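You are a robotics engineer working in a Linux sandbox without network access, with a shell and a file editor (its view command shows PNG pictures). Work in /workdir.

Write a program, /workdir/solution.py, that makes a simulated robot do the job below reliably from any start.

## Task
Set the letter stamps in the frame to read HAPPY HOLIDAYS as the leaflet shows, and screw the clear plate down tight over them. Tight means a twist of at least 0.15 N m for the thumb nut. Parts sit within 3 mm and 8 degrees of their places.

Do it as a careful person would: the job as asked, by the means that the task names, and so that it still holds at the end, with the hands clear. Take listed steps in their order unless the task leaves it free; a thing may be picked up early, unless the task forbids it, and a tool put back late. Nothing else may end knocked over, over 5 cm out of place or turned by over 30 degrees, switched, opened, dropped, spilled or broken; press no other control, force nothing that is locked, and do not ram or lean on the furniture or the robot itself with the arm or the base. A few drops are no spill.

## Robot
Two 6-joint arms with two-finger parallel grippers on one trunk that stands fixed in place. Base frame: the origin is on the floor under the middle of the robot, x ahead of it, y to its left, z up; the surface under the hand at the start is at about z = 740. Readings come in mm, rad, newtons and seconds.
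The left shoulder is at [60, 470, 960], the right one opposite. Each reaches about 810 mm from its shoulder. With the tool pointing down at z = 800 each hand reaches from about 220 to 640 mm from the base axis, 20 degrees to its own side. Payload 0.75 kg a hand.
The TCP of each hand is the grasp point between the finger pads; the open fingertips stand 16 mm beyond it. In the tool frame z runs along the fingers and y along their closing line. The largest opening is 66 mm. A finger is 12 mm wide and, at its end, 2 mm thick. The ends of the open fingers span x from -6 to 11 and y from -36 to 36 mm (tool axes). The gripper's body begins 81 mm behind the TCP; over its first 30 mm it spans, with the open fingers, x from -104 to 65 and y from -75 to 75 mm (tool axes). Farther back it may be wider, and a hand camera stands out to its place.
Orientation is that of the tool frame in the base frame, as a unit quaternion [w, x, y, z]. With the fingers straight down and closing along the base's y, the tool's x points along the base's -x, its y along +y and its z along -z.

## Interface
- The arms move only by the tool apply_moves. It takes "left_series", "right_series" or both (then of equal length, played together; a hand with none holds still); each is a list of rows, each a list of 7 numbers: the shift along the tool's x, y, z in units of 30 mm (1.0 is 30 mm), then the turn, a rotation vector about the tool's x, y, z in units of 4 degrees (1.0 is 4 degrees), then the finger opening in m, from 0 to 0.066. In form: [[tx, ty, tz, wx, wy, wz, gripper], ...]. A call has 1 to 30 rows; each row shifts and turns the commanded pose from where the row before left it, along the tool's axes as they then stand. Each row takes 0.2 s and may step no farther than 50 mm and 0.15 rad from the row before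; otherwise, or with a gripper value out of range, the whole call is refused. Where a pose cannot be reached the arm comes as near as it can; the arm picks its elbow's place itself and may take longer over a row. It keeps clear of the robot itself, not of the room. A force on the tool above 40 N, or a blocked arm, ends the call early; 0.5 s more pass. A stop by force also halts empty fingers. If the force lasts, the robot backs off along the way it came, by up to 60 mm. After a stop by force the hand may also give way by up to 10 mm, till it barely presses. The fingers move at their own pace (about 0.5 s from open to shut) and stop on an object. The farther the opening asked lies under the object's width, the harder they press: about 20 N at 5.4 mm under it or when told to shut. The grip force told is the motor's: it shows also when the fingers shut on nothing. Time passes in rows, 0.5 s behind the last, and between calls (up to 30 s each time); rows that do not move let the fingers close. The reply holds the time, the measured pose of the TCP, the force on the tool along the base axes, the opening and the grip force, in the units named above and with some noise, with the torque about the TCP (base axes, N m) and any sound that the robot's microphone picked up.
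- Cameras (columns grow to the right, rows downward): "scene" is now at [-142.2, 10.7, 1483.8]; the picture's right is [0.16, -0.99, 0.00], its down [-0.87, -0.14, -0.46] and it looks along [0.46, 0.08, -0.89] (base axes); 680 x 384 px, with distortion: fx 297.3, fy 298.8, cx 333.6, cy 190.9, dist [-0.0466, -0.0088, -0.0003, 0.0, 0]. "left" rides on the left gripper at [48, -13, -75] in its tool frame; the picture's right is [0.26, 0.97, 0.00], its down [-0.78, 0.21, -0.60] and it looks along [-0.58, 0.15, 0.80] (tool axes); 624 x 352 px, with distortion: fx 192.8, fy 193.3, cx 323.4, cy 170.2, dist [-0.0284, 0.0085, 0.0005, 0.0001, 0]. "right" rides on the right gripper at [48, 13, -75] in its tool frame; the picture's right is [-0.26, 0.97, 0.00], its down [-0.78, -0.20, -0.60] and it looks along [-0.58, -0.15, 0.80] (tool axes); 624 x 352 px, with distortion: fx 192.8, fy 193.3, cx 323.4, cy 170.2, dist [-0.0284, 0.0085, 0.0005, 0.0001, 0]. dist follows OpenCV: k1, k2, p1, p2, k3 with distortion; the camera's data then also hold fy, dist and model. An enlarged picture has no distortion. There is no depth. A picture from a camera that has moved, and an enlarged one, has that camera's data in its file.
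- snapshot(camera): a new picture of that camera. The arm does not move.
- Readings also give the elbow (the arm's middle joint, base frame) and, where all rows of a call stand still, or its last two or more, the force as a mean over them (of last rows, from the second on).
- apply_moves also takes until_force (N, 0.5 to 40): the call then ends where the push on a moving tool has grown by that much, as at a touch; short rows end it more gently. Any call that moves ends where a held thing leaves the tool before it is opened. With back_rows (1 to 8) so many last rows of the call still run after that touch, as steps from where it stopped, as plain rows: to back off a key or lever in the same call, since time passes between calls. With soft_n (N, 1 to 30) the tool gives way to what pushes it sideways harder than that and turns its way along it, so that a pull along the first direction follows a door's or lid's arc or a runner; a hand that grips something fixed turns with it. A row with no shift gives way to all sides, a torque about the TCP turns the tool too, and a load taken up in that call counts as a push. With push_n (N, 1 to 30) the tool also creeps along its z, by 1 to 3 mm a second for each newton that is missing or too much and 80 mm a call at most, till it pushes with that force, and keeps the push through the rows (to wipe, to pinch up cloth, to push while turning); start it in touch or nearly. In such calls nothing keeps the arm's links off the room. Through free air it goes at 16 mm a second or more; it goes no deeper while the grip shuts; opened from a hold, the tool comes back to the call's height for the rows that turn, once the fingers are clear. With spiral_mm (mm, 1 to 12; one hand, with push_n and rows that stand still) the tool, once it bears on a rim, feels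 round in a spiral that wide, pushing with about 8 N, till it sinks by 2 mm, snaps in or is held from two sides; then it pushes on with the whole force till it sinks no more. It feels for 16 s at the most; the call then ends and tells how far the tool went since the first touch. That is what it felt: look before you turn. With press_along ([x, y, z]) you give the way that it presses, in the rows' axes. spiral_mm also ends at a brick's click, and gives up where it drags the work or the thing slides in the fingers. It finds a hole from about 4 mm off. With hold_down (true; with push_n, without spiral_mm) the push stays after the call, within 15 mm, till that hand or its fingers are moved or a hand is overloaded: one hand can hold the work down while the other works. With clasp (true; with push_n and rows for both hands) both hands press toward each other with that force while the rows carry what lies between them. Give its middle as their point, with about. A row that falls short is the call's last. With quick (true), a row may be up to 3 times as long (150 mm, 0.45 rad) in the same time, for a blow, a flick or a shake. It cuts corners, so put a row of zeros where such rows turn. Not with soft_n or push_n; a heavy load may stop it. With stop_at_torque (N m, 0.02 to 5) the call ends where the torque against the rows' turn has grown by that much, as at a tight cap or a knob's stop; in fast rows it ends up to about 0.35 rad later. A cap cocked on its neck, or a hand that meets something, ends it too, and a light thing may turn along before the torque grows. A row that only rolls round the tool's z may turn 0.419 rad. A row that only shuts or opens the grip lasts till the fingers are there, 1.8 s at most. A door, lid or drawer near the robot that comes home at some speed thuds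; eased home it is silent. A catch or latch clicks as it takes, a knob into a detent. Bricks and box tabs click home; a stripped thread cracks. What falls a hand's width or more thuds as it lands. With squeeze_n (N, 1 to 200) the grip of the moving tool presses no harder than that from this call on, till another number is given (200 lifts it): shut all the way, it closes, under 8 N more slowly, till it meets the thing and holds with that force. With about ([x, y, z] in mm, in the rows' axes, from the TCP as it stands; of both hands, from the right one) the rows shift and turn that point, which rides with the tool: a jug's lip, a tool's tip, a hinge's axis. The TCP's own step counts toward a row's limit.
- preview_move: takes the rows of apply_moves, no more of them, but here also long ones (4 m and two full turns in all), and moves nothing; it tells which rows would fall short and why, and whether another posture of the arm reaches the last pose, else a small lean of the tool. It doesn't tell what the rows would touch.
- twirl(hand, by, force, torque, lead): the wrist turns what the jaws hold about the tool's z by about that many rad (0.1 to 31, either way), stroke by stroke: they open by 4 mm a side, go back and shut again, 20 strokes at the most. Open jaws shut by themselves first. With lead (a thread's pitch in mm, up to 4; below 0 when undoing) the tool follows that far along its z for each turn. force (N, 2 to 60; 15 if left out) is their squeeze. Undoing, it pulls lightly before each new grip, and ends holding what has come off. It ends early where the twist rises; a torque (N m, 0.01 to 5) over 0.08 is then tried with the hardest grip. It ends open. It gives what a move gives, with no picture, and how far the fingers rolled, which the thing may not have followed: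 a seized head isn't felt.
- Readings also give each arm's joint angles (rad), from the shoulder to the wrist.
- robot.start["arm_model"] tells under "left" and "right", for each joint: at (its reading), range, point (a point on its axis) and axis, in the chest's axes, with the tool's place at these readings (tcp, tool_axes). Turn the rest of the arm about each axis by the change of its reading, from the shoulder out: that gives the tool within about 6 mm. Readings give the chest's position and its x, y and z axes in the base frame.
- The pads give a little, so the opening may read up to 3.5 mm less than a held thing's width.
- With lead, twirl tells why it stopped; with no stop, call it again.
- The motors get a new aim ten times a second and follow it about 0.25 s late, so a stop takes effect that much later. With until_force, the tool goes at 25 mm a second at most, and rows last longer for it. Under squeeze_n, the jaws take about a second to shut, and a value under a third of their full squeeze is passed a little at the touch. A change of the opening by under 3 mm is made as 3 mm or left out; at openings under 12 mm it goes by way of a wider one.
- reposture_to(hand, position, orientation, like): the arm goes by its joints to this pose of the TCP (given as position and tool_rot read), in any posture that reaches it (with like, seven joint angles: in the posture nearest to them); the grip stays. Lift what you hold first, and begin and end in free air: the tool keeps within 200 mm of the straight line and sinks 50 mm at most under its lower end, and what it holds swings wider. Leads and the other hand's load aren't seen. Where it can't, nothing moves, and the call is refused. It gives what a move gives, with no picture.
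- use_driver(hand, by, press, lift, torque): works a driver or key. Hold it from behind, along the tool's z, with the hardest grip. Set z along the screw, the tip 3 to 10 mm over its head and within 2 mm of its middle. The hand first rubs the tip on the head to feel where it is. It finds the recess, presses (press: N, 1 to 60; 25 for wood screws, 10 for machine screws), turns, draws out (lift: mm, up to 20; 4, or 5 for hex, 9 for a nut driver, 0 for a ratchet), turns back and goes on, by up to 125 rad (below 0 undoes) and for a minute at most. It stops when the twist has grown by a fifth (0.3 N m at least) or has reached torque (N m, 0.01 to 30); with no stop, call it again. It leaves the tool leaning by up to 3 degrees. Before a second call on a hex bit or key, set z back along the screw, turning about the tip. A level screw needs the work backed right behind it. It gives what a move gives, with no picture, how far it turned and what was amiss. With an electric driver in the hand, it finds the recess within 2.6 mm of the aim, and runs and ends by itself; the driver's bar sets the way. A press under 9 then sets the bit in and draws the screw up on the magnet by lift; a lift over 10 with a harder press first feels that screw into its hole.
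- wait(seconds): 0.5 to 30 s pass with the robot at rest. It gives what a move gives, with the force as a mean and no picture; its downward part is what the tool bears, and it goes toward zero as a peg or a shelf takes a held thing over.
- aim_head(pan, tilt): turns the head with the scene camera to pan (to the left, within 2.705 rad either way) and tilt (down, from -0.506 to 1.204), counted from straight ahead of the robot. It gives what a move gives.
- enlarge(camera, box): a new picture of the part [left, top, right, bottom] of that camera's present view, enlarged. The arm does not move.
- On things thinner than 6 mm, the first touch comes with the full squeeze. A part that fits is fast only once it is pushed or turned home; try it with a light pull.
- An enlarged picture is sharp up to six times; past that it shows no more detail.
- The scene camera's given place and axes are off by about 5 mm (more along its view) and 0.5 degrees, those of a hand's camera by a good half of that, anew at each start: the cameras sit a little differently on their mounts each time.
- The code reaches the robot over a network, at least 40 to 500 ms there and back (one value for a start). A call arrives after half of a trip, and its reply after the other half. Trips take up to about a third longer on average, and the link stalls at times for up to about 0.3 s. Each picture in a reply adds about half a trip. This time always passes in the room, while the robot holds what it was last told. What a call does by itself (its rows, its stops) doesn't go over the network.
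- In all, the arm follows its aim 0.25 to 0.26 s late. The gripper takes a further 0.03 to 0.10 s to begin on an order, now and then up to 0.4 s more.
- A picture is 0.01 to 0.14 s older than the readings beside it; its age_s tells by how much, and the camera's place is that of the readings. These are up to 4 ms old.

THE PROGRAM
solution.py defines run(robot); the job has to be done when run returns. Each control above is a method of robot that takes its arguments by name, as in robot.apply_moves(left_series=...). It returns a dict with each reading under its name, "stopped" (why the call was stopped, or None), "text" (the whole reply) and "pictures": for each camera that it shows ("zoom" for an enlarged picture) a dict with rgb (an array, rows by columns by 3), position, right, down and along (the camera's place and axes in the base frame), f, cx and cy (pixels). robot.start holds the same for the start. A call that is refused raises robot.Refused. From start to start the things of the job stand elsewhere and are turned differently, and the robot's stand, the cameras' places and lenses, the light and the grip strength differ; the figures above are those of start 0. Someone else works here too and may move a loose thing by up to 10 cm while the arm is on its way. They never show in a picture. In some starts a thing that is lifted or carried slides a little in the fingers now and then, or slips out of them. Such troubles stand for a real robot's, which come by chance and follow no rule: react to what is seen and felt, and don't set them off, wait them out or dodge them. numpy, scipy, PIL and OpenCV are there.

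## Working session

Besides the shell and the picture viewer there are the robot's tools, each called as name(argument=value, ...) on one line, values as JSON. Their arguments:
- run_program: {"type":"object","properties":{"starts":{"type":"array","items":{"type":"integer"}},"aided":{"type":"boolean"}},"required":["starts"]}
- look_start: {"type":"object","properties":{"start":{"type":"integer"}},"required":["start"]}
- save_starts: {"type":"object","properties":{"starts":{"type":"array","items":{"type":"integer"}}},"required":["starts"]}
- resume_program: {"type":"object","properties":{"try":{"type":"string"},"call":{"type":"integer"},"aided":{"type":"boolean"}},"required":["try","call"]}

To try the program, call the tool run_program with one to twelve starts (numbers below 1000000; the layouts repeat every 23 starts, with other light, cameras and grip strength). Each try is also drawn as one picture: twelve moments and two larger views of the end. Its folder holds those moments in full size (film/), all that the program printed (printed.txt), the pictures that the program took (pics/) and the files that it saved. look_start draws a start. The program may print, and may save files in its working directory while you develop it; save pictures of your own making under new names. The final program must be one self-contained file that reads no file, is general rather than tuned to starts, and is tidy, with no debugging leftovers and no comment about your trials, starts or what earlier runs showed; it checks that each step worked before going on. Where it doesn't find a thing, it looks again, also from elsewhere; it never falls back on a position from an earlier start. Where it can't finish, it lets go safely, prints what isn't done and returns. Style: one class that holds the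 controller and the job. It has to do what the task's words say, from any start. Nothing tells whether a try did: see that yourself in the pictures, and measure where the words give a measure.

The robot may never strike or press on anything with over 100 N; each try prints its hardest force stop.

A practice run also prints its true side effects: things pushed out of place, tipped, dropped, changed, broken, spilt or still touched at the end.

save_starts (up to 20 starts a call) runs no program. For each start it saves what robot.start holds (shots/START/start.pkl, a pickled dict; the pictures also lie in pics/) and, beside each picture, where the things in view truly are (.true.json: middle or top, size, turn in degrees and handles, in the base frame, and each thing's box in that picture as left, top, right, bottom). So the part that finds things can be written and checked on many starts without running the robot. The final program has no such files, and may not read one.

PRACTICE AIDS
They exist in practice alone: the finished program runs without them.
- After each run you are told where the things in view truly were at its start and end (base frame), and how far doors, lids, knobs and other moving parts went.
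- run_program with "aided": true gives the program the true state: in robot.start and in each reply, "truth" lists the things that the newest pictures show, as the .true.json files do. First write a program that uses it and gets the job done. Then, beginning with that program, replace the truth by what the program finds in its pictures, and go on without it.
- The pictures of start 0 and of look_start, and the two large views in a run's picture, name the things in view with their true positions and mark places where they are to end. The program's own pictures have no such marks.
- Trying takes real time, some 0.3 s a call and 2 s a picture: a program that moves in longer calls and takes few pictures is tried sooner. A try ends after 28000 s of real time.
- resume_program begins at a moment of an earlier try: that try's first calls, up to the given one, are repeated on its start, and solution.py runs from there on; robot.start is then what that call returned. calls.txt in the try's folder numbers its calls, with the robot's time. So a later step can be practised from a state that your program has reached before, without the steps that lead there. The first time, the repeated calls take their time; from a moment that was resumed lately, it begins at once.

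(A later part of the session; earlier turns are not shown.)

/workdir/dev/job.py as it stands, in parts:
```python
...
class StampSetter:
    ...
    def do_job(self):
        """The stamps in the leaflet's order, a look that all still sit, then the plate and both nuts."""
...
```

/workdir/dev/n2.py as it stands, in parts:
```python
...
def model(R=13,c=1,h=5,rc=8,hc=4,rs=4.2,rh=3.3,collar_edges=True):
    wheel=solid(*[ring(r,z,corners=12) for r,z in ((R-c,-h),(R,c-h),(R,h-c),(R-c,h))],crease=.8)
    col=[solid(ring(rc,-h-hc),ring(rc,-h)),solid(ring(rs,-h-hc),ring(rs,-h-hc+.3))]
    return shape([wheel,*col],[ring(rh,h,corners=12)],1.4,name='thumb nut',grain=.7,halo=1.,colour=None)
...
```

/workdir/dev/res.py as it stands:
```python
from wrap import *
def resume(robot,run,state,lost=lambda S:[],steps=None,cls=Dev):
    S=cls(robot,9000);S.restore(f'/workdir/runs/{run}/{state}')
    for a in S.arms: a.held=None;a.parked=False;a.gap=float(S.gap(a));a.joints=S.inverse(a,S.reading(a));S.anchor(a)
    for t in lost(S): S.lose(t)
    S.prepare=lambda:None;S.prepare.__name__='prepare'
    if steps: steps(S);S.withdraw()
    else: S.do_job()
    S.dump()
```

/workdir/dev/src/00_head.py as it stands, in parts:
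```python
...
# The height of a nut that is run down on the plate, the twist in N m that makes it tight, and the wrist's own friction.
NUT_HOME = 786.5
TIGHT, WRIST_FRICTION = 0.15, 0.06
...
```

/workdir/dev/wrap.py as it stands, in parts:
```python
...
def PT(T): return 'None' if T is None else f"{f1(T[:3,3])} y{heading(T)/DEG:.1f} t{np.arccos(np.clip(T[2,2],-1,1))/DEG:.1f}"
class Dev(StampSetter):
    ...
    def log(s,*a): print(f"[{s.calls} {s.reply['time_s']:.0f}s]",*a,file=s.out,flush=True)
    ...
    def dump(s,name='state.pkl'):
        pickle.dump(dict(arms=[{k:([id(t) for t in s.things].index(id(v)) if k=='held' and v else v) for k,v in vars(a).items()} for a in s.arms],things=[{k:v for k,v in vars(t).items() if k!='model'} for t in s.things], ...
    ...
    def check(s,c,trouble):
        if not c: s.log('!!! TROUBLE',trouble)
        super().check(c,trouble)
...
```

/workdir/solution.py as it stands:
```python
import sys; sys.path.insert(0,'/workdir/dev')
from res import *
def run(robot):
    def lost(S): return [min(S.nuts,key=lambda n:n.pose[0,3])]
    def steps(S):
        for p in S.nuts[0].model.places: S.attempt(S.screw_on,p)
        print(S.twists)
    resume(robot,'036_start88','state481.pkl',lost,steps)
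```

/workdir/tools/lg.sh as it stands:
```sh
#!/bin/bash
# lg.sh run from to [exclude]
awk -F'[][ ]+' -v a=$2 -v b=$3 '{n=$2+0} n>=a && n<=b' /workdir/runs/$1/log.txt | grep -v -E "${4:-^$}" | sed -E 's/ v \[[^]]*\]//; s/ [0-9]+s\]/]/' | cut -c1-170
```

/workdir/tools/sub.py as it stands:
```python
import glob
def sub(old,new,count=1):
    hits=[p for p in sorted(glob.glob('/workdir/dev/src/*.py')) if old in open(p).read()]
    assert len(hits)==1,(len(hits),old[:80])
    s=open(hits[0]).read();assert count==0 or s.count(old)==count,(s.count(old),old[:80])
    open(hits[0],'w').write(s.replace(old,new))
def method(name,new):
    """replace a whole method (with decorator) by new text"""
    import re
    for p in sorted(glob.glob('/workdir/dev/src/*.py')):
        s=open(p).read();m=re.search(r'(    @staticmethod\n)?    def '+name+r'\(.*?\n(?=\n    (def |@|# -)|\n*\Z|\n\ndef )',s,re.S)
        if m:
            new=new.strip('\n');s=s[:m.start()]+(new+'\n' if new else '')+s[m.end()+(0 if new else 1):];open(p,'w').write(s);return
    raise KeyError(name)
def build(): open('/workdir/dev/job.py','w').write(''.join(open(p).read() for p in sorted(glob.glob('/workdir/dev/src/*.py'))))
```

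resume_program(try="036_start88", call=502)

```text
start 88: the program crashed; ended at 953 s after 0 calls; force stops 0; side effects: none; picture: runs/037_start88/film.png
truly, at the start (base frame, mm): stamp frame middle [490.0, 84.0, 764.0], turned -9.0 degrees; red letter stamp middle [705.0, 380.0, 755.0], turned 124.0 degrees; red letter stamp middle [600.0, 354.0, 764.0], turned -90.0 degrees; blue letter stamp middle [600.0, 306.0, 764.0], turned -90.0 degrees; green letter stamp middle [651.0, 181.0, 755.0], turned -166.0 degrees; green letter stamp middle [658.0, 344.0, 755.0], turned -171.0 degrees; yellow letter stamp middle [550.0, 354.0, 764.0], turned -90.0 degrees; purple letter stamp middle [550.0, 306.0, 764.0], turned -90.0 degrees; orange letter stamp middle [435.0, 516.0, 755.0], turned -126.0 degrees; pink letter stamp middle [442.0, 212.0, 755.0], turned -14.0 degrees; pink letter stamp middle [500.0, 354.0, 764.0], turned -90.0 degrees; teal letter stamp middle [500.0, 306.0, 764.0], turned -90.0 degrees; brown letter stamp middle [306.0, 281.0, 755.0], turned -145.0 degrees; brown letter stamp middle [404.0, -90.0, 755.0], turned -161.0 degrees; clear keeper plate middle [555.0, -228.0, 774.0], turned -85.0 degrees; thumb nut middle [342.0, -43.0, 747.0], turned -84.0 degrees
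truly, at the end (base frame, mm): 
Traceback (most recent call last):
  File "solution.py", line 8, in run
    resume(robot,'036_start88','state481.pkl',lost,steps)
    ~~~~~~^^^^^^^^^^^^^^^^^^^^^^^^^^^^^^^^^^^^^^^^^^^^^^^
  File "/workdir/dev/res.py", line 3, in resume
    S=cls(robot,9000);S.restore(f'/workdir/runs/{run}/{state}')
  File "/workdir/dev/wrap.py", line 12, in __init__
    n=int(os.getcwd().split('start')[-1].split('_')[0]);o=load(f'/workdir/shots/{n}/start.pkl');st={**o,**st,'pictures':o['pictures'],'arm_model':o['arm_model']}
                                                          ~~~~^^^^^^^^^^^^^^^^^^^^^^^^^^^^^^^^^
  File "/workdir/dev/dv.py", line 5, in load
    def load(f): return pickle.load(open(f,'rb'))
                                    ~~~~^^^^^^^^
FileNotFoundError: [Errno 2] No such file or directory: '/workdir/shots/88/start.pkl'
```

save_starts(starts=[82,88])

```text
shots/82: start.pkl, pics/000_scene.true.json, pics/000_right.true.json, pics/000_left.true.json
shots/88: start.pkl, pics/000_scene.true.json, pics/000_right.true.json, pics/000_left.true.json
```

resume_program(try="036_start88", call=502)

```text
start 88: the program ran to its end; ended at 1564 s after 289 calls; force stops 0; side effects: none; picture: runs/039_start88/film.png
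truly, at the start (base frame, mm): stamp frame middle [490.0, 84.0, 764.0], turned -9.0 degrees; red letter stamp middle [705.0, 380.0, 755.0], turned 124.0 degrees; red letter stamp middle [600.0, 354.0, 764.0], turned -90.0 degrees; blue letter stamp middle [600.0, 306.0, 764.0], turned -90.0 degrees; green letter stamp middle [651.0, 181.0, 755.0], turned -166.0 degrees; green letter stamp middle [658.0, 344.0, 755.0], turned -171.0 degrees; yellow letter stamp middle [550.0, 354.0, 764.0], turned -90.0 degrees; purple letter stamp middle [550.0, 306.0, 764.0], turned -90.0 degrees; orange letter stamp middle [435.0, 516.0, 755.0], turned -126.0 degrees; pink letter stamp middle [442.0, 212.0, 755.0], turned -14.0 degrees; pink letter stamp middle [500.0, 354.0, 764.0], turned -90.0 degrees; teal letter stamp middle [500.0, 306.0, 764.0], turned -90.0 degrees; brown letter stamp middle [306.0, 281.0, 755.0], turned -145.0 degrees; brown letter stamp middle [404.0, -90.0, 755.0], turned -161.0 degrees; clear keeper plate middle [555.0, -228.0, 774.0], turned -85.0 degrees; thumb nut middle [342.0, -43.0, 747.0], turned -84.0 degrees
truly, at the end (base frame, mm): stamp frame middle [340.0, 48.0, 764.0], turned 90.0 degrees; red letter stamp middle [360.0, 79.0, 757.0], turned 89.0 degrees; red letter stamp middle [320.0, 27.0, 757.0], turned 90.0 degrees; green letter stamp middle [360.0, -25.0, 757.0], turned 90.0 degrees; green letter stamp middle [320.0, 7.0, 757.0], turned 90.0 degrees; orange letter stamp middle [360.0, -4.0, 757.0], turned -90.0 degrees; pink letter stamp middle [320.0, 69.0, 757.0], turned 90.0 degrees; pink letter stamp middle [320.0, 48.0, 757.0], turned 90.0 degrees; teal letter stamp middle [360.0, 121.0, 757.0], turned 90.0 degrees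; brown letter stamp middle [320.0, 90.0, 757.0], turned 90.0 degrees; brown letter stamp middle [360.0, 100.0, 757.0], turned 90.0 degrees; clear keeper plate middle [341.0, 49.0, 786.0], turned 90.0 degrees; thumb nut middle [339.0, -52.0, 784.0], turned -64.0 degrees; thumb nut middle [341.0, 148.0, 784.0], turned -97.0 degrees
{(-100.0, 0, 32): np.float64(0.2290431392312915), (100.0, 0, 32): np.float64(0.22919972531350197)}
```

```bash
cd /workdir && cat > tools/ls.sh <<'E'
#!/bin/bash
# short log: ls.sh run from to [exclude]
/workdir/tools/lg.sh $1 $2 $3 "settle|sink|gap [1-6]|grip True|overview|roll|NUT left|m[0-9]+ frame${4:+|$4}" | sed -E 's/thumb nut/N/; s/ +\[[-0-9., ]+\] [0-9.]+s$//; s/ d \[.*$//' | cut -c1-100
E
chmod +x tools/ls.sh; tools/ls.sh 039_start88 0 200 | head -70
```

```text
[2] ===== screw_on (-100.0, 0, 32)
[13] SURVEY N [284.6, -152.5, 749.0] y26.3 t0.0
[13]  plan N right lean -0 depth 3.5 w25
[13]  plan N right lean 20 depth 3.5 w25
[13]  plan N right lean -0 depth 3.5 w25
[17]   m2 N 0.75 [286.2, -152.2, 745.4] y6.7 t0.2
[17]   FLIPPED [286.2, -152.2, 745.4] y6.7 t179.8
[17]  plan N right lean -10 depth 0.5 w25
[20]   gap 0.0 24.3 20.7
[22]   m3 N 0.72 [286.4, -151.1, 779.8] y7.1 t178.2
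[22]  plan N right lean -10 False [420.0, 0.0, 745.0] y-135.0 t180.0
[26]   m4 N 0.77 [420.5, 0.4, 780.3] y-135.3 t179.6
[30]  plan N left lean -40 depth 0.5 w25
[36]   m5 N 0.76 [421.0, -0.3, 745.6] y-135.1 t179.5
[36]  plan N left lean -39 depth 0.5 w25
[39]   gap 0.0 24.3 20.8
[41]   m6 N 0.80 [421.2, 0.1, 779.6] y-135.2 t179.2
[41]  plan N left lean 50 False [340.0, 260.0, 752.4] y-15.0 t90.0
[45]   m7 N 0.67 [340.9, 259.6, 785.5] y-12.9 t90.6
[49]  plan N left lean 0 depth 3.5 w25
[53]   m8 N 0.75 [340.1, 258.9, 752.9] y-14.5 t90.0
[53]  plan N left lean 0 depth 3.5 w25
[57]   gap 0.0 24.3 20.9
[59]   m9 N 0.80 [339.7, 259.1, 786.1] y-12.2 t90.6
[59]  plan N left lean -0 False [340.0, 260.0, 752.4] y165.0 t90.0
[63]   m10 N 0.80 [340.5, 260.3, 786.6] y164.6 t89.9
[67]  plan N left lean -40 depth 3.5 w25
[71]   m11 N 0.71 [341.0, 259.3, 752.5] y164.0 t89.8
[71]  plan N left lean -40 depth 3.5 w25
[74]   gap 0.0 24.3 21.4
[76]   m12 N 0.77 [341.4, 259.7, 785.5] y164.2 t89.8
[76]  plan N left lean 50 True [340.8, -53.1, 789.5] y-118.8 t0.1
[80]   m13 N 0.78 [340.2, -52.5, 816.7] y-121.0 t0.5
[82]   m17 N 0.79 [340.3, -54.4, 799.8] y-119.1 t0.8
[91]   m24 N 0.78 [341.5, -53.9, 792.3] y-116.3 t0.1
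[91]  SEAT N True [-99.8, -0.0, 34.4] y152.4 t0.1
[97]   m25 N 0.75 [341.4, -52.3, 792.4] y-116.4 t0.1
[100]   gap 0.0 24.3 21.3
[105]   m26 N 0.77 [341.2, -52.3, 791.2] y-116.4 t0.3
[108]   gap 0.0 24.3 21.4
[112]   m27 N 0.77 [341.0, -52.4, 790.5] y-115.6 t0.3
[114]   gap 0.0 24.3 21.5
[118]   m28 N 0.77 [339.7, -52.9, 789.6] y-114.7 t0.1
[121]   gap 0.0 24.3 21.6
[125]   m29 N 0.75 [338.6, -52.6, 788.9] y-113.7 t0.3
[127]   gap 0.0 24.3 21.5
[131]   m30 N 0.74 [337.9, -52.1, 788.0] y-113.0 t0.3
[134]   gap 0.0 24.3 21.3
[140]   m31 N 0.74 [338.1, -51.8, 787.1] y-112.4 t0.4
[142]   gap 0.0 24.3 20.4
[148]   m32 N 0.77 [337.0, -51.6, 786.0] y-112.0 t0.3
[150]   gap 0.0 24.3 21.1
[151] STOPPED apply_moves stopped in row 18 (right hand): the torque grew by the amount asked; the c
[154]   m33 N 0.73 [337.5, -51.7, 786.0] y-118.7 t0.3
[157]   gap 0.0 24.5 21.5
[173]  TIGHT 0.23
[175]   m35 N 0.73 [336.6, -51.2, 786.1] y-124.2 t0.7
[175]  SEAT N True [-100.1, 0.0, 28.8] y145.8 t0.6
[175] ===== screw_on (100.0, 0, 32)
[175]  plan N right lean 30 depth 0.5 w25
[175]  plan N right lean 30 depth 0.5 w25
[178]   m36 N 0.77 [544.3, -28.3, 749.4] y0.9 t0.1
[178]  plan N right lean 30 depth 0.5 w25
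[185]   gap 0.0 24.3 21.7
[187]   m37 N 0.80 [543.5, -28.1, 784.0] y0.4 t0.4
[187]  plan N right lean 30 True [336.7, 148.9, 789.4] y60.0 t0.1
[190]   m38 N 0.80 [338.4, 149.8, 815.5] y60.0 t0.3
[192]   m40 N 0.76 [336.0, 147.9, 799.7] y59.9 t0.0
[197]   m47 N 0.82 [335.6, 148.7, 791.5] y60.4 t0.4
[197]  SEAT N True [100.1, 0.0, 34.1] y-29.8 t0.4
```

```bash
cd /workdir && python3 - <<'E'
import sys;sys.path.insert(0,'tools')
from sub import *
sub("NUT_HOME = 786.5","NUT_HOME = 786.3");build()
E
for r in runs/0[23]*_start*; do [ -f $r/log.txt ] && grep -B1 -A12 -E "held thing le|slipped" $r/log.txt | grep -E -B1 "held thing le|SURVEY" | grep -v "^--" | awk -v r=${r#runs/} '{print r": "$0}' | grep -v -E "gap 1[01] " | sed -E 's/apply_moves stopped in//; s/: the held.*//; s/ \[[-0-9., ]+\] [0-9.]+s$//' | cut -c1-130; done | head -70
```

```text
023_start2: [91 1067s] roll 0.04 q -2.122 lag 0.013 T 0.12 22.4 29.3 [107.6, -2.9, 42.2] None
023_start2: [92 1067s] STOPPED  row 1 (right hand)
023_start2: [92 1068s] roll 0.04 q -2.073 lag 0.004 T 0.05 0.0 20.2 [107.8, -2.7, 42.4] stopped in row 1 (right hand)
025_start11: [1405 2262s]  NUT left 6.1 [219.9, -129.7, 786.9] y-95.6 t0.5 ['TRUE', [215.0, -127.0, 784.0], -95.0] ['TRUE', [277.0
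025_start11: [1407 2263s] STOPPED  row 5 (right hand)
028_start6: [627 1260s]   gap 0.0 24.1 32.5
028_start6: [628 1260s] STOPPED  row 7 (right hand)
028_start6: [641 1275s] SURVEY thumb nut [272.3, -308.8, 749.2] y9.4 t0.0
028_start6: [792 1548s]  plan thumb nut left lean 1 True [300.0, 330.0, 749.2] y75.0 t0.0
028_start6: [793 1548s] STOPPED  row 12 (left hand)
028_start6: [806 1566s] SURVEY thumb nut [338.2, 185.0, 749.2] y14.8 t0.0
031_start46: [657 1198s]  plan thumb nut right lean 43 True [336.4, 135.2, 789.4] y92.4 t0.3
031_start46: [658 1198s] STOPPED  row 21 (right hand)
031_start46: [659 1206s] !!! TROUBLE it slipped out of the fingers
031_start46: [668 1212s] SURVEY thumb nut [336.7, -519.7, 749.2] y-5.1 t0.0
032_start12: [532 947s]  plan thumb nut right lean 30 True [340.4, 133.5, 788.3] y30.5 t0.2
032_start12: [533 947s] STOPPED  row 4 (right hand)
032_start12: [546 961s] SURVEY thumb nut [422.1, -269.3, 749.2] y19.2 t0.0
032_start12: [665 1277s]  plan thumb nut right lean 30 True [340.4, 133.5, 788.3] y30.5 t0.2
032_start12: [666 1277s] STOPPED  row 6 (right hand)
032_start12: [679 1292s] SURVEY thumb nut [514.5, -274.1, 757.0] y21.8 t0.0
032_start20: [175 349s]   gap 0.0 15.5 30.1
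032_start20: [176 349s] STOPPED  row 19 (left hand)
032_start20: [177 354s] !!! TROUBLE stopped in row 19 (left hand)
032_start20: [189 368s] SURVEY frame [421.1, 3.3, 757.7] y-154.3 t0.0
033_start66: [467 786s]   gap 0.0 16.3 32.4
033_start66: [468 786s] STOPPED  row 6 (right hand)
033_start66: [481 802s] SURVEY clear plate [623.9, -147.8, 777.8] y69.8 t0.0
034_start80: [362 723s]   gap 0.0 16.8 27.0
034_start80: [363 723s] STOPPED  row 5 (left hand)
034_start80: [376 740s] SURVEY stamp D [610.8, 249.0, 772.2] y-91.8 t0.0
036_start82: [650 1208s]  plan thumb nut right lean -1 True [362.5, -62.0, 790.1] y130.0 t0.0
036_start82: [651 1208s] STOPPED  row 11 (right hand)
036_start82: [664 1224s] SURVEY thumb nut [410.0, -341.8, 749.2] y11.0 t0.0
036_start82: [817 1715s]   gap 0.0 24.4 21.6
036_start82: [818 1715s] STOPPED  row 7 (left hand)
036_start82: [831 1731s] SURVEY thumb nut [439.3, 1.0, 749.2] y16.1 t0.0
036_start82: [955 2033s]   gap 0.0 24.4 22.0
036_start82: [956 2033s] STOPPED  row 7 (left hand)
036_start82: [969 2047s] SURVEY thumb nut [350.0, 290.6, 749.2] y17.7 t0.0
```

```bash
cd /workdir && cat > dev/clumsy.py <<'E'
from wrap import *
class Clumsy(Dev):
    """practice only: lets parts fall at random, to exercise the recovery"""
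    odds={'thumb nut':.5,'clear plate':.5};other=.2;most=2
    def __init__(s,*a):
        super().__init__(*a);s.rng=np.random.default_rng(int(os.getcwd().split('start')[-1].split('_')[0]));s.fuse=None;s.drops={};s.was=None
    def send(s,arm,commands):
        t=arm.held
        if t is not s.was and (t or not any(a.held for a in s.arms)):
            s.was=t;s.fuse=None
            if t and s.drops.get(id(t),0)<s.most and s.rng.random()<s.odds.get(t.model.name,s.other): s.fuse=int(s.rng.integers(3,45))
        if t and s.fuse is not None and len(commands)>1:
            if s.fuse<len(commands):
                k,s.fuse=s.fuse,None;super().send(arm,list(commands[:k+1]))
                s.drops[id(t)]=s.drops.get(id(t),0)+1;s.log('!!! DROPPING',t.model.name,PT(t.pose))
                arm.gap=s.gap(arm)+6;super().send(arm,[arm.command]);arm.gap=0.;super().send(arm,[arm.command]);s.check(False,'dropped but still held')
            s.fuse-=len(commands)
        super().send(arm,commands)
E
cat > dev/sol_clumsy.py <<'E'
import sys; sys.path.insert(0,'/workdir/dev')
from clumsy import *
def run(robot):
    S=Clumsy(robot,9000)
    S.do_job()
    S.dump()
E
cp dev/sol_clumsy.py solution.py; cat tools/tr.py
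```

```text
import sys,glob,re
for d in [d for a in sys.argv[1:] for d in sorted(glob.glob(f'/workdir/runs/{a}*'))]:
    L=open(d+'/log.txt').read().split('\n');print('#',d.split('/')[-1],L[-2][:16],open(d+'/printed.txt').read()[-400:].strip(),'grip',next((l.split()[-1] for l in L if 'gap 0.0' in l),''))
    step=''
    for l in L:
        if '=====' in l: step=l.split('=====')[1][:28].replace('set_part','').strip()
        if re.search('TROUBLE|SEEK|FLIPPED|SOUGHT|SOUND|STOPPED',l) and 'torque grew' not in l: print('  ',step,'|',l[:150].replace('!!! TROUBLE ',''))
    print('   tight',[l.split()[-1] for l in L if 'TIGHT' in l])
```

run_program(starts=[200,201,202,203,204,205])

```text
start 200: the program ran to its end; ended at 1993 s after 1035 calls; force stops 0; side effects: none; picture: runs/040_start200/film.png
truly, at the start (base frame, mm): stamp frame middle [495.0, -28.0, 764.0], turned 180.0 degrees; red letter stamp middle [683.0, 353.0, 755.0], turned 142.0 degrees; red letter stamp middle [600.0, 204.0, 764.0], turned -90.0 degrees; blue letter stamp middle [600.0, 156.0, 764.0], turned -90.0 degrees; green letter stamp middle [402.0, 249.0, 755.0], turned -141.0 degrees; green letter stamp middle [662.0, 222.0, 755.0], turned 48.0 degrees; yellow letter stamp middle [550.0, 204.0, 764.0], turned -90.0 degrees; purple letter stamp middle [550.0, 156.0, 764.0], turned -90.0 degrees; orange letter stamp middle [482.0, -181.0, 755.0], turned 161.0 degrees; pink letter stamp middle [345.0, 23.0, 755.0], turned -173.0 degrees; pink letter stamp middle [500.0, 204.0, 764.0], turned -90.0 degrees; teal letter stamp middle [500.0, 156.0, 764.0], turned -90.0 degrees; brown letter stamp middle [419.0, 85.0, 755.0], turned 131.0 degrees; brown letter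 stamp middle [497.0, -323.0, 763.0], turned 48.0 degrees; clear keeper plate middle [580.0, -340.0, 774.0], turned -90.0 degrees; thumb nut middle [531.0, -156.0, 747.0], turned -54.0 degrees
truly, at the end (base frame, mm): stamp frame middle [329.0, 58.0, 764.0], turned 97.0 degrees; red letter stamp middle [312.0, 34.0, 757.0], turned 97.0 degrees; red letter stamp middle [344.0, 91.0, 757.0], turned 97.0 degrees; blue letter stamp middle [347.0, 70.0, 757.0], turned 97.0 degrees; green letter stamp middle [314.0, 13.0, 757.0], turned 97.0 degrees; green letter stamp middle [358.0, -13.0, 757.0], turned 97.0 degrees; yellow letter stamp middle [350.0, 50.0, 757.0], turned -83.0 degrees; purple letter stamp middle [352.0, 29.0, 757.0], turned 98.0 degrees; orange letter stamp middle [355.0, 8.0, 757.0], turned -83.0 degrees; pink letter stamp middle [306.0, 76.0, 757.0], turned 97.0 degrees; pink letter stamp middle [309.0, 55.0, 757.0], turned 98.0 degrees; teal letter stamp middle [340.0, 133.0, 757.0], turned 97.0 degrees; brown letter stamp middle [304.0, 97.0, 757.0], turned 97.0 degrees; brown letter stamp middle [342.0, 112.0, 757.0], turned 97.0 degrees; clear keeper plate middle [329.0, 58.0, 786.0], turned -83.0 degrees; thumb nut middle [316.0, 157.0, 784.0], turned 31.0 degrees
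Done. Twist on the nuts: 0.23 N m, 0.27 N m

start 201: the program ran to its end; ended at 1943 s after 916 calls; force stops 0; side effects: none; picture: runs/040_start201/film.png
truly, at the start (base frame, mm): stamp frame middle [504.0, 30.0, 764.0], turned 20.0 degrees; red letter stamp middle [425.0, 374.0, 755.0], turned 44.0 degrees; red letter stamp middle [600.0, 354.0, 764.0], turned -90.0 degrees; blue letter stamp middle [600.0, 306.0, 764.0], turned -90.0 degrees; green letter stamp middle [770.0, 348.0, 755.0], turned -114.0 degrees; green letter stamp middle [601.0, 192.0, 755.0], turned 30.0 degrees; yellow letter stamp middle [550.0, 354.0, 764.0], turned -90.0 degrees; purple letter stamp middle [550.0, 306.0, 764.0], turned -90.0 degrees; orange letter stamp middle [461.0, 513.0, 755.0], turned 160.0 degrees; pink letter stamp middle [423.0, 239.0, 755.0], turned 171.0 degrees; pink letter stamp middle [500.0, 354.0, 764.0], turned -90.0 degrees; teal letter stamp middle [500.0, 306.0, 764.0], turned -90.0 degrees; brown letter stamp middle [514.0, 180.0, 755.0], turned 48.0 degrees; brown letter stamp middle [681.0, -203.0, 755.0], turned -19.0 degrees; clear keeper plate middle [565.0, -225.0, 774.0], turned -90.0 degrees; thumb nut middle [467.0, -305.0, 755.0], turned -179.0 degrees
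truly, at the end (base frame, mm): stamp frame middle [345.0, 57.0, 764.0], turned 80.0 degrees; red letter stamp middle [371.0, 84.0, 757.0], turned 80.0 degrees; red letter stamp middle [322.0, 39.0, 757.0], turned 80.0 degrees; blue letter stamp middle [367.0, 63.0, 757.0], turned 80.0 degrees; green letter stamp middle [352.0, -20.0, 757.0], turned 80.0 degrees; green letter stamp middle [318.0, 19.0, 757.0], turned 80.0 degrees; yellow letter stamp middle [363.0, 43.0, 757.0], turned -100.0 degrees; purple letter stamp middle [360.0, 22.0, 757.0], turned 80.0 degrees; orange letter stamp middle [356.0, 1.0, 757.0], turned 80.0 degrees; pink letter stamp middle [330.0, 81.0, 757.0], turned 80.0 degrees; pink letter stamp middle [325.0, 60.0, 757.0], turned 80.0 degrees; teal letter stamp middle [378.0, 125.0, 757.0], turned 80.0 degrees; brown letter stamp middle [333.0, 101.0, 757.0], turned 80.0 degrees; brown letter stamp middle [375.0, 104.0, 757.0], turned 79.0 degrees; clear keeper plate middle [345.0, 58.0, 786.0], turned 80.0 degrees; thumb nut middle [328.0, -42.0, 784.0], turned 133.0 degrees
Done. Twist on the nuts: 0.28 N m, 0.24 N m

start 202: the program ran to its end; ended at 1697 s after 765 calls; force stops 0; side effects: none; picture: runs/040_start202/film.png
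truly, at the start (base frame, mm): stamp frame middle [553.0, 37.0, 764.0], turned -170.0 degrees; red letter stamp middle [574.0, 447.0, 755.0], turned -104.0 degrees; red letter stamp middle [600.0, 304.0, 764.0], turned -90.0 degrees; blue letter stamp middle [600.0, 256.0, 764.0], turned -90.0 degrees; green letter stamp middle [427.0, -125.0, 755.0], turned -151.0 degrees; green letter stamp middle [652.0, 130.0, 755.0], turned -50.0 degrees; yellow letter stamp middle [550.0, 304.0, 764.0], turned -90.0 degrees; purple letter stamp middle [550.0, 256.0, 764.0], turned -90.0 degrees; orange letter stamp middle [712.0, 350.0, 755.0], turned -131.0 degrees; pink letter stamp middle [533.0, 147.0, 755.0], turned -29.0 degrees; pink letter stamp middle [500.0, 304.0, 764.0], turned -90.0 degrees; teal letter stamp middle [500.0, 256.0, 764.0], turned -90.0 degrees; brown letter stamp middle [665.0, 290.0, 755.0], turned -134.0 degrees; brown letter stamp middle [393.0, -352.0, 755.0], turned -16.0 degrees; clear keeper plate middle [588.0, -277.0, 774.0], turned -95.0 degrees; thumb nut middle [370.0, -72.0, 747.0], turned -65.0 degrees
truly, at the end (base frame, mm): stamp frame middle [343.0, 39.0, 764.0], turned -86.0 degrees; red letter stamp middle [325.0, 7.0, 757.0], turned -86.0 degrees; red letter stamp middle [362.0, 61.0, 757.0], turned -86.0 degrees; blue letter stamp middle [324.0, 28.0, 757.0], turned -86.0 degrees; green letter stamp middle [360.0, 82.0, 757.0], turned -87.0 degrees; green letter stamp middle [318.0, 111.0, 757.0], turned -86.0 degrees; yellow letter stamp middle [322.0, 49.0, 757.0], turned -85.0 degrees; purple letter stamp middle [321.0, 69.0, 757.0], turned -86.0 degrees; orange letter stamp middle [320.0, 90.0, 757.0], turned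 94.0 degrees; pink letter stamp middle [363.0, 40.0, 757.0], turned -85.0 degrees; teal letter stamp middle [500.0, 256.0, 764.0], turned -90.0 degrees; brown letter stamp middle [344.0, 21.0, 773.0], turned -74.0 degrees; brown letter stamp middle [366.0, -1.0, 757.0], turned -87.0 degrees; clear keeper plate middle [378.0, -414.0, 758.0], turned -171.0 degrees; thumb nut middle [267.0, -294.0, 747.0], turned -32.0 degrees; thumb nut middle [329.0, -258.0, 747.0], turned 60.0 degrees
Stopped, as no grasp leads to its place. Not done: stamp Y, stamp S, clear plate, thumb nut, thumb nut.

start 203: the program ran to its end; ended at 1466 s after 807 calls; force stops 0; side effects: none; picture: runs/040_start203/film.png
truly, at the start (base frame, mm): stamp frame middle [490.0, 84.0, 764.0], turned -9.0 degrees; red letter stamp middle [705.0, 380.0, 755.0], turned 124.0 degrees; red letter stamp middle [600.0, 354.0, 764.0], turned -90.0 degrees; blue letter stamp middle [600.0, 306.0, 764.0], turned -90.0 degrees; green letter stamp middle [651.0, 180.0, 755.0], turned -166.0 degrees; green letter stamp middle [658.0, 343.0, 755.0], turned -171.0 degrees; yellow letter stamp middle [550.0, 354.0, 764.0], turned -90.0 degrees; purple letter stamp middle [550.0, 306.0, 764.0], turned -90.0 degrees; orange letter stamp middle [435.0, 516.0, 755.0], turned -126.0 degrees; pink letter stamp middle [442.0, 212.0, 755.0], turned -14.0 degrees; pink letter stamp middle [500.0, 354.0, 764.0], turned -90.0 degrees; teal letter stamp middle [500.0, 306.0, 764.0], turned -90.0 degrees; brown letter stamp middle [306.0, 280.0, 755.0], turned -145.0 degrees; brown letter stamp middle [404.0, -90.0, 755.0], turned -161.0 degrees; clear keeper plate middle [554.0, -228.0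, 774.0], turned -85.0 degrees; thumb nut middle [342.0, -43.0, 747.0], turned -84.0 degrees
truly, at the end (base frame, mm): stamp frame middle [330.0, 50.0, 764.0], turned 84.0 degrees; red letter stamp middle [308.0, 31.0, 757.0], turned 84.0 degrees; red letter stamp middle [353.0, 80.0, 757.0], turned 84.0 degrees; blue letter stamp middle [351.0, 59.0, 757.0], turned 85.0 degrees; green letter stamp middle [343.0, -25.0, 757.0], turned 84.0 degrees; green letter stamp middle [306.0, 10.0, 757.0], turned 85.0 degrees; yellow letter stamp middle [349.0, 38.0, 757.0], turned 84.0 degrees; purple letter stamp middle [347.0, 17.0, 757.0], turned 84.0 degrees; orange letter stamp middle [345.0, -4.0, 757.0], turned 84.0 degrees; pink letter stamp middle [312.0, 73.0, 757.0], turned 85.0 degrees; pink letter stamp middle [311.0, 52.0, 757.0], turned 84.0 degrees; teal letter stamp middle [358.0, 121.0, 757.0], turned 84.0 degrees; brown letter stamp middle [315.0, 94.0, 757.0], turned 84.0 degrees; brown letter stamp middle [356.0, 101.0, 757.0], turned 85.0 degrees; clear keeper plate middle [330.0, 51.0, 786.0], turned -96.0 degrees; thumb nut middle [321.0, -49.0, 784.0], turned 19.0 degrees
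Done. Twist on the nuts: 0.25 N m, 0.24 N m

start 204: the program ran to its end; ended at 1705 s after 893 calls; force stops 0; side effects: none; picture: runs/040_start204/film.png
truly, at the start (base frame, mm): stamp frame middle [492.0, 52.0, 764.0], turned -179.0 degrees; red letter stamp middle [526.0, 534.0, 755.0], turned -157.0 degrees; red letter stamp middle [600.0, 354.0, 764.0], turned -90.0 degrees; blue letter stamp middle [600.0, 306.0, 764.0], turned -90.0 degrees; green letter stamp middle [675.0, 404.0, 755.0], turned -35.0 degrees; green letter stamp middle [485.0, 462.0, 749.0], turned 96.0 degrees; yellow letter stamp middle [550.0, 354.0, 764.0], turned -90.0 degrees; purple letter stamp middle [550.0, 306.0, 764.0], turned -90.0 degrees; orange letter stamp middle [443.0, 154.0, 755.0], turned -131.0 degrees; pink letter stamp middle [432.0, 318.0, 755.0], turned -82.0 degrees; pink letter stamp middle [500.0, 354.0, 764.0], turned -90.0 degrees; teal letter stamp middle [500.0, 306.0, 764.0], turned -90.0 degrees; brown letter stamp middle [595.0, 190.0, 755.0], turned -165.0 degrees; brown letter stamp middle [571.0, 130.0, 755.0], turned 63.0 degrees; clear keeper plate middle [622.0, -144.0, 774.0], turned -88.0 degrees; thumb nut middle [567.0, -358.0, 747.0], turned -140.0 degrees
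truly, at the end (base frame, mm): stamp frame middle [334.0, 49.0, 764.0], turned -95.0 degrees; red letter stamp middle [311.0, 20.0, 757.0], turned -95.0 degrees; red letter stamp middle [356.0, 69.0, 757.0], turned -95.0 degrees; blue letter stamp middle [313.0, 41.0, 757.0], turned -95.0 degrees; green letter stamp middle [357.0, 90.0, 757.0], turned -95.0 degrees; green letter stamp middle [320.0, 124.0, 757.0], turned -95.0 degrees; yellow letter stamp middle [315.0, 62.0, 757.0], turned 85.0 degrees; purple letter stamp middle [316.0, 83.0, 757.0], turned -95.0 degrees; orange letter stamp middle [318.0, 103.0, 757.0], turned -95.0 degrees; pink letter stamp middle [352.0, 27.0, 757.0], turned -95.0 degrees; pink letter stamp middle [354.0, 48.0, 757.0], turned -95.0 degrees; teal letter stamp middle [308.0, -22.0, 757.0], turned -95.0 degrees; brown letter stamp middle [350.0, 6.0, 757.0], turned -95.0 degrees; brown letter stamp middle [310.0, -1.0, 757.0], turned -95.0 degrees; clear keeper plate middle [334.0, 50.0, 786.0], turned -95.0 degrees; thumb nut middle [342.0, 149.0, 784.0], turned -176.0 degrees
Done. Twist on the nuts: 0.24 N m, 0.23 N m

start 205: the program ran to its end; ended at 594 s after 276 calls; force stops 0; side effects: none; picture: runs/040_start205/film.png
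truly, at the start (base frame, mm): stamp frame middle [501.0, 28.0, 764.0], turned -14.0 degrees; red letter stamp middle [435.0, 158.0, 755.0], turned -117.0 degrees; red letter stamp middle [600.0, 304.0, 764.0], turned -90.0 degrees; blue letter stamp middle [600.0, 256.0, 764.0], turned -90.0 degrees; green letter stamp middle [646.0, -87.0, 755.0], turned -138.0 degrees; green letter stamp middle [443.0, 258.0, 755.0], turned -40.0 degrees; yellow letter stamp middle [550.0, 304.0, 764.0], turned -90.0 degrees; purple letter stamp middle [550.0, 256.0, 764.0], turned -90.0 degrees; orange letter stamp middle [547.0, 135.0, 755.0], turned -18.0 degrees; pink letter stamp middle [705.0, 410.0, 755.0], turned 16.0 degrees; pink letter stamp middle [500.0, 304.0, 764.0], turned -90.0 degrees; teal letter stamp middle [500.0, 256.0, 764.0], turned -90.0 degrees; brown letter stamp middle [722.0, 281.0, 755.0], turned -40.0 degrees; brown letter stamp middle [724.0, -296.0, 755.0], turned -149.0 degrees; clear keeper plate middle [580.0, -240.0, 774.0], turned -90.0 degrees; thumb nut middle [424.0, -306.0, 747.0], turned -4.0 degrees
truly, at the end (base frame, mm): stamp frame middle [340.0, 44.0, 764.0], turned -83.0 degrees; red letter stamp middle [435.0, 158.0, 755.0], turned -117.0 degrees; red letter stamp middle [357.0, 68.0, 757.0], turned -82.0 degrees; blue letter stamp middle [600.0, 256.0, 764.0], turned -90.0 degrees; green letter stamp middle [646.0, -87.0, 755.0], turned -138.0 degrees; green letter stamp middle [354.0, 89.0, 757.0], turned -83.0 degrees; yellow letter stamp middle [550.0, 304.0, 764.0], turned -90.0 degrees; purple letter stamp middle [550.0, 256.0, 764.0], turned -90.0 degrees; orange letter stamp middle [547.0, 135.0, 755.0], turned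 -18.0 degrees; pink letter stamp middle [827.0, 410.0, 749.0], turned 15.0 degrees; pink letter stamp middle [360.0, 47.0, 757.0], turned -83.0 degrees; teal letter stamp middle [500.0, 256.0, 764.0], turned -90.0 degrees; brown letter stamp middle [722.0, 281.0, 755.0], turned -40.0 degrees; brown letter stamp middle [724.0, -296.0, 755.0], turned -149.0 degrees; clear keeper plate middle [580.0, -240.0, 774.0], turned -90.0 degrees; thumb nut middle [424.0, -306.0, 747.0], turned -4.0 degrees
Stopped, as no grasp leads to its place. Not done: stamp P, stamp Y, stamp H, stamp O, stamp L, stamp I, stamp D, stamp A, stamp Y, stamp S, clear plate, thumb nut, thumb nut.
```

```bash
cd /workdir && python3 tools/tr.py 040 | sed -E 's/thumb nut/N/g' | cut -c1-125 | awk '{k=$0; sub(/\[[0-9]+ [0-9]+s\]/,"",k); if (k==p) {n++} else {if(n) print "      (x" n+1 ")"; n=0; print}; p=k}' | grep -v "slipped out" | head -90
```

```text
# 040_start200 [1032 1982s]  SE Done. Twist on the nuts: 0.23 N m, 0.27 N m grip 31.2
   stamp P (21.0, 20. | [302 580s] it is not where it was
   stamp H (-73.5, -2 | [440 847s] dropped but still held
   stamp Y (52.5, -20 | [683 1325s] it is held up
   tight ['0.23', '0.27']
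# 040_start201 [913 1931s]  SEA Done. Twist on the nuts: 0.28 N m, 0.24 N m grip 24.8
      (x2)
   tight ['0.28', '0.24']
# 040_start202 [763 1680s] !!!  Stopped, as no grasp leads to its place. Not done: stamp Y, stamp S, clear plate, N, N. grip 
   stamp L (-31.5, -2 | [377 709s] it does not go down
      (x2)
      (x2)
   stamp Y (52.5, -20 | [560 1050s] it is not where it was
      (x2)
   stamp Y (52.5, -20 | [585 1122s]  SEEK stamp Y [512.1, -220.4, 756.1] y85.9 t90.0
   stamp Y (52.5, -20 | [596 1158s]  SOUGHT [504.0, -207.3, 770.1] y174.9 t88.8
   stamp Y (52.5, -20 | [599 1180s] it is not where it was
   stamp Y (52.5, -20 | [610 1198s]  SEEK stamp Y [504.0, -207.3, 770.1] y174.9 t88.8
   stamp Y (52.5, -20 | [630 1265s]  SOUGHT [604.0, -190.8, 760.4] y125.0 t73.0
   stamp Y (52.5, -20 | [633 1275s] it is not where it was
   stamp Y (52.5, -20 | [644 1291s]  SEEK stamp Y [604.0, -190.8, 760.4] y125.0 t73.0
   stamp Y (52.5, -20 | [655 1327s]  SOUGHT [504.7, -207.3, 774.4] y170.3 t88.4
   stamp Y (52.5, -20 | [658 1350s] it is not where it was
   stamp Y (52.5, -20 | [669 1367s]  SEEK stamp Y [504.7, -207.3, 774.4] y170.3 t88.4
   stamp Y (52.5, -20 | [721 1527s]  SOUGHT [623.3, 171.8, 792.6] y-85.6 t84.0
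   stamp Y (52.5, -20 | [727 1553s] the fingers have missed it
      (x2)
   stamp Y (52.5, -20 | [740 1587s] it is not where it was
   stamp Y (52.5, -20 | [754 1639s] no grasp leads to its place
      (x4)
   tight []
# 040_start203 [804 1454s]  SEA Done. Twist on the nuts: 0.25 N m, 0.24 N m grip 33.6
      (x2)
   tight ['0.25', '0.24']
# 040_start204 [890 1693s]  SEA Done. Twist on the nuts: 0.24 N m, 0.23 N m grip 26.7
   haul_frame 12 | [94 204s] STOPPED apply_moves stopped in row 20 (left hand): the held thing left the tool; the commanded p
   haul_frame 12 | [95 210s] stopped in row 20 (left hand): the held thing left the tool; the commanded pose is now the measu
   stamp P (21.0, 20. | [241 491s] it does not go down
      (x2)
   clear plate (0, 0, | [635 1169s] STOPPED apply_moves stopped in row 8 (right hand): the held thing left the tool; the comm
   tight ['0.24', '0.23']
# 040_start205 [274 582s] !!! T Stopped, as no grasp leads to its place. Not done: stamp P, stamp Y, stamp H, stamp O, stamp 
   stamp P (21.0, 20. | [226 419s] it is not where it was
   stamp P (21.0, 20. | [241 454s] no grasp leads to its place
      (x12)
   tight []
```

```bash
cd /workdir; ls; wc -l dev/job.py dev/src/*; cat tools/sub.py; ls runs 2>/dev/null | tail -5
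```

```text
dev
pics
runs
shots
solution.py
start0
tools
view
  1657 dev/job.py
   175 dev/src/00_head.py
   295 dev/src/10_class.py
    89 dev/src/20_models.py
   248 dev/src/30_vision.py
   309 dev/src/40_survey.py
   156 dev/src/50_plan.py
   316 dev/src/60_handle.py
    69 dev/src/70_job.py
  3314 total
import glob
def sub(old,new,count=1):
    hits=[p for p in sorted(glob.glob('/workdir/dev/src/*.py')) if old in open(p).read()]
    assert len(hits)==1,(len(hits),old[:80])
    s=open(hits[0]).read();assert count==0 or s.count(old)==count,(s.count(old),old[:80])
    open(hits[0],'w').write(s.replace(old,new))
def method(name,new):
    """replace a whole method (with decorator) by new text"""
    import re
    for p in sorted(glob.glob('/workdir/dev/src/*.py')):
        s=open(p).read();m=re.search(r'(    @staticmethod\n)?    def '+name+r'\(.*?\n(?=\n    (def |@|# -)|\n*\Z|\n\ndef )',s,re.S)
        if m:
            new=new.strip('\n');s=s[:m.start()]+(new+'\n' if new else '')+s[m.end()+(0 if new else 1):];open(p,'w').write(s);return
    raise KeyError(name)
def build(): open('/workdir/dev/job.py','w').write(''.join(open(p).read() for p in sorted(glob.glob('/workdir/dev/src/*.py'))))
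040_start201
040_start202
040_start203
040_start204
040_start205
```

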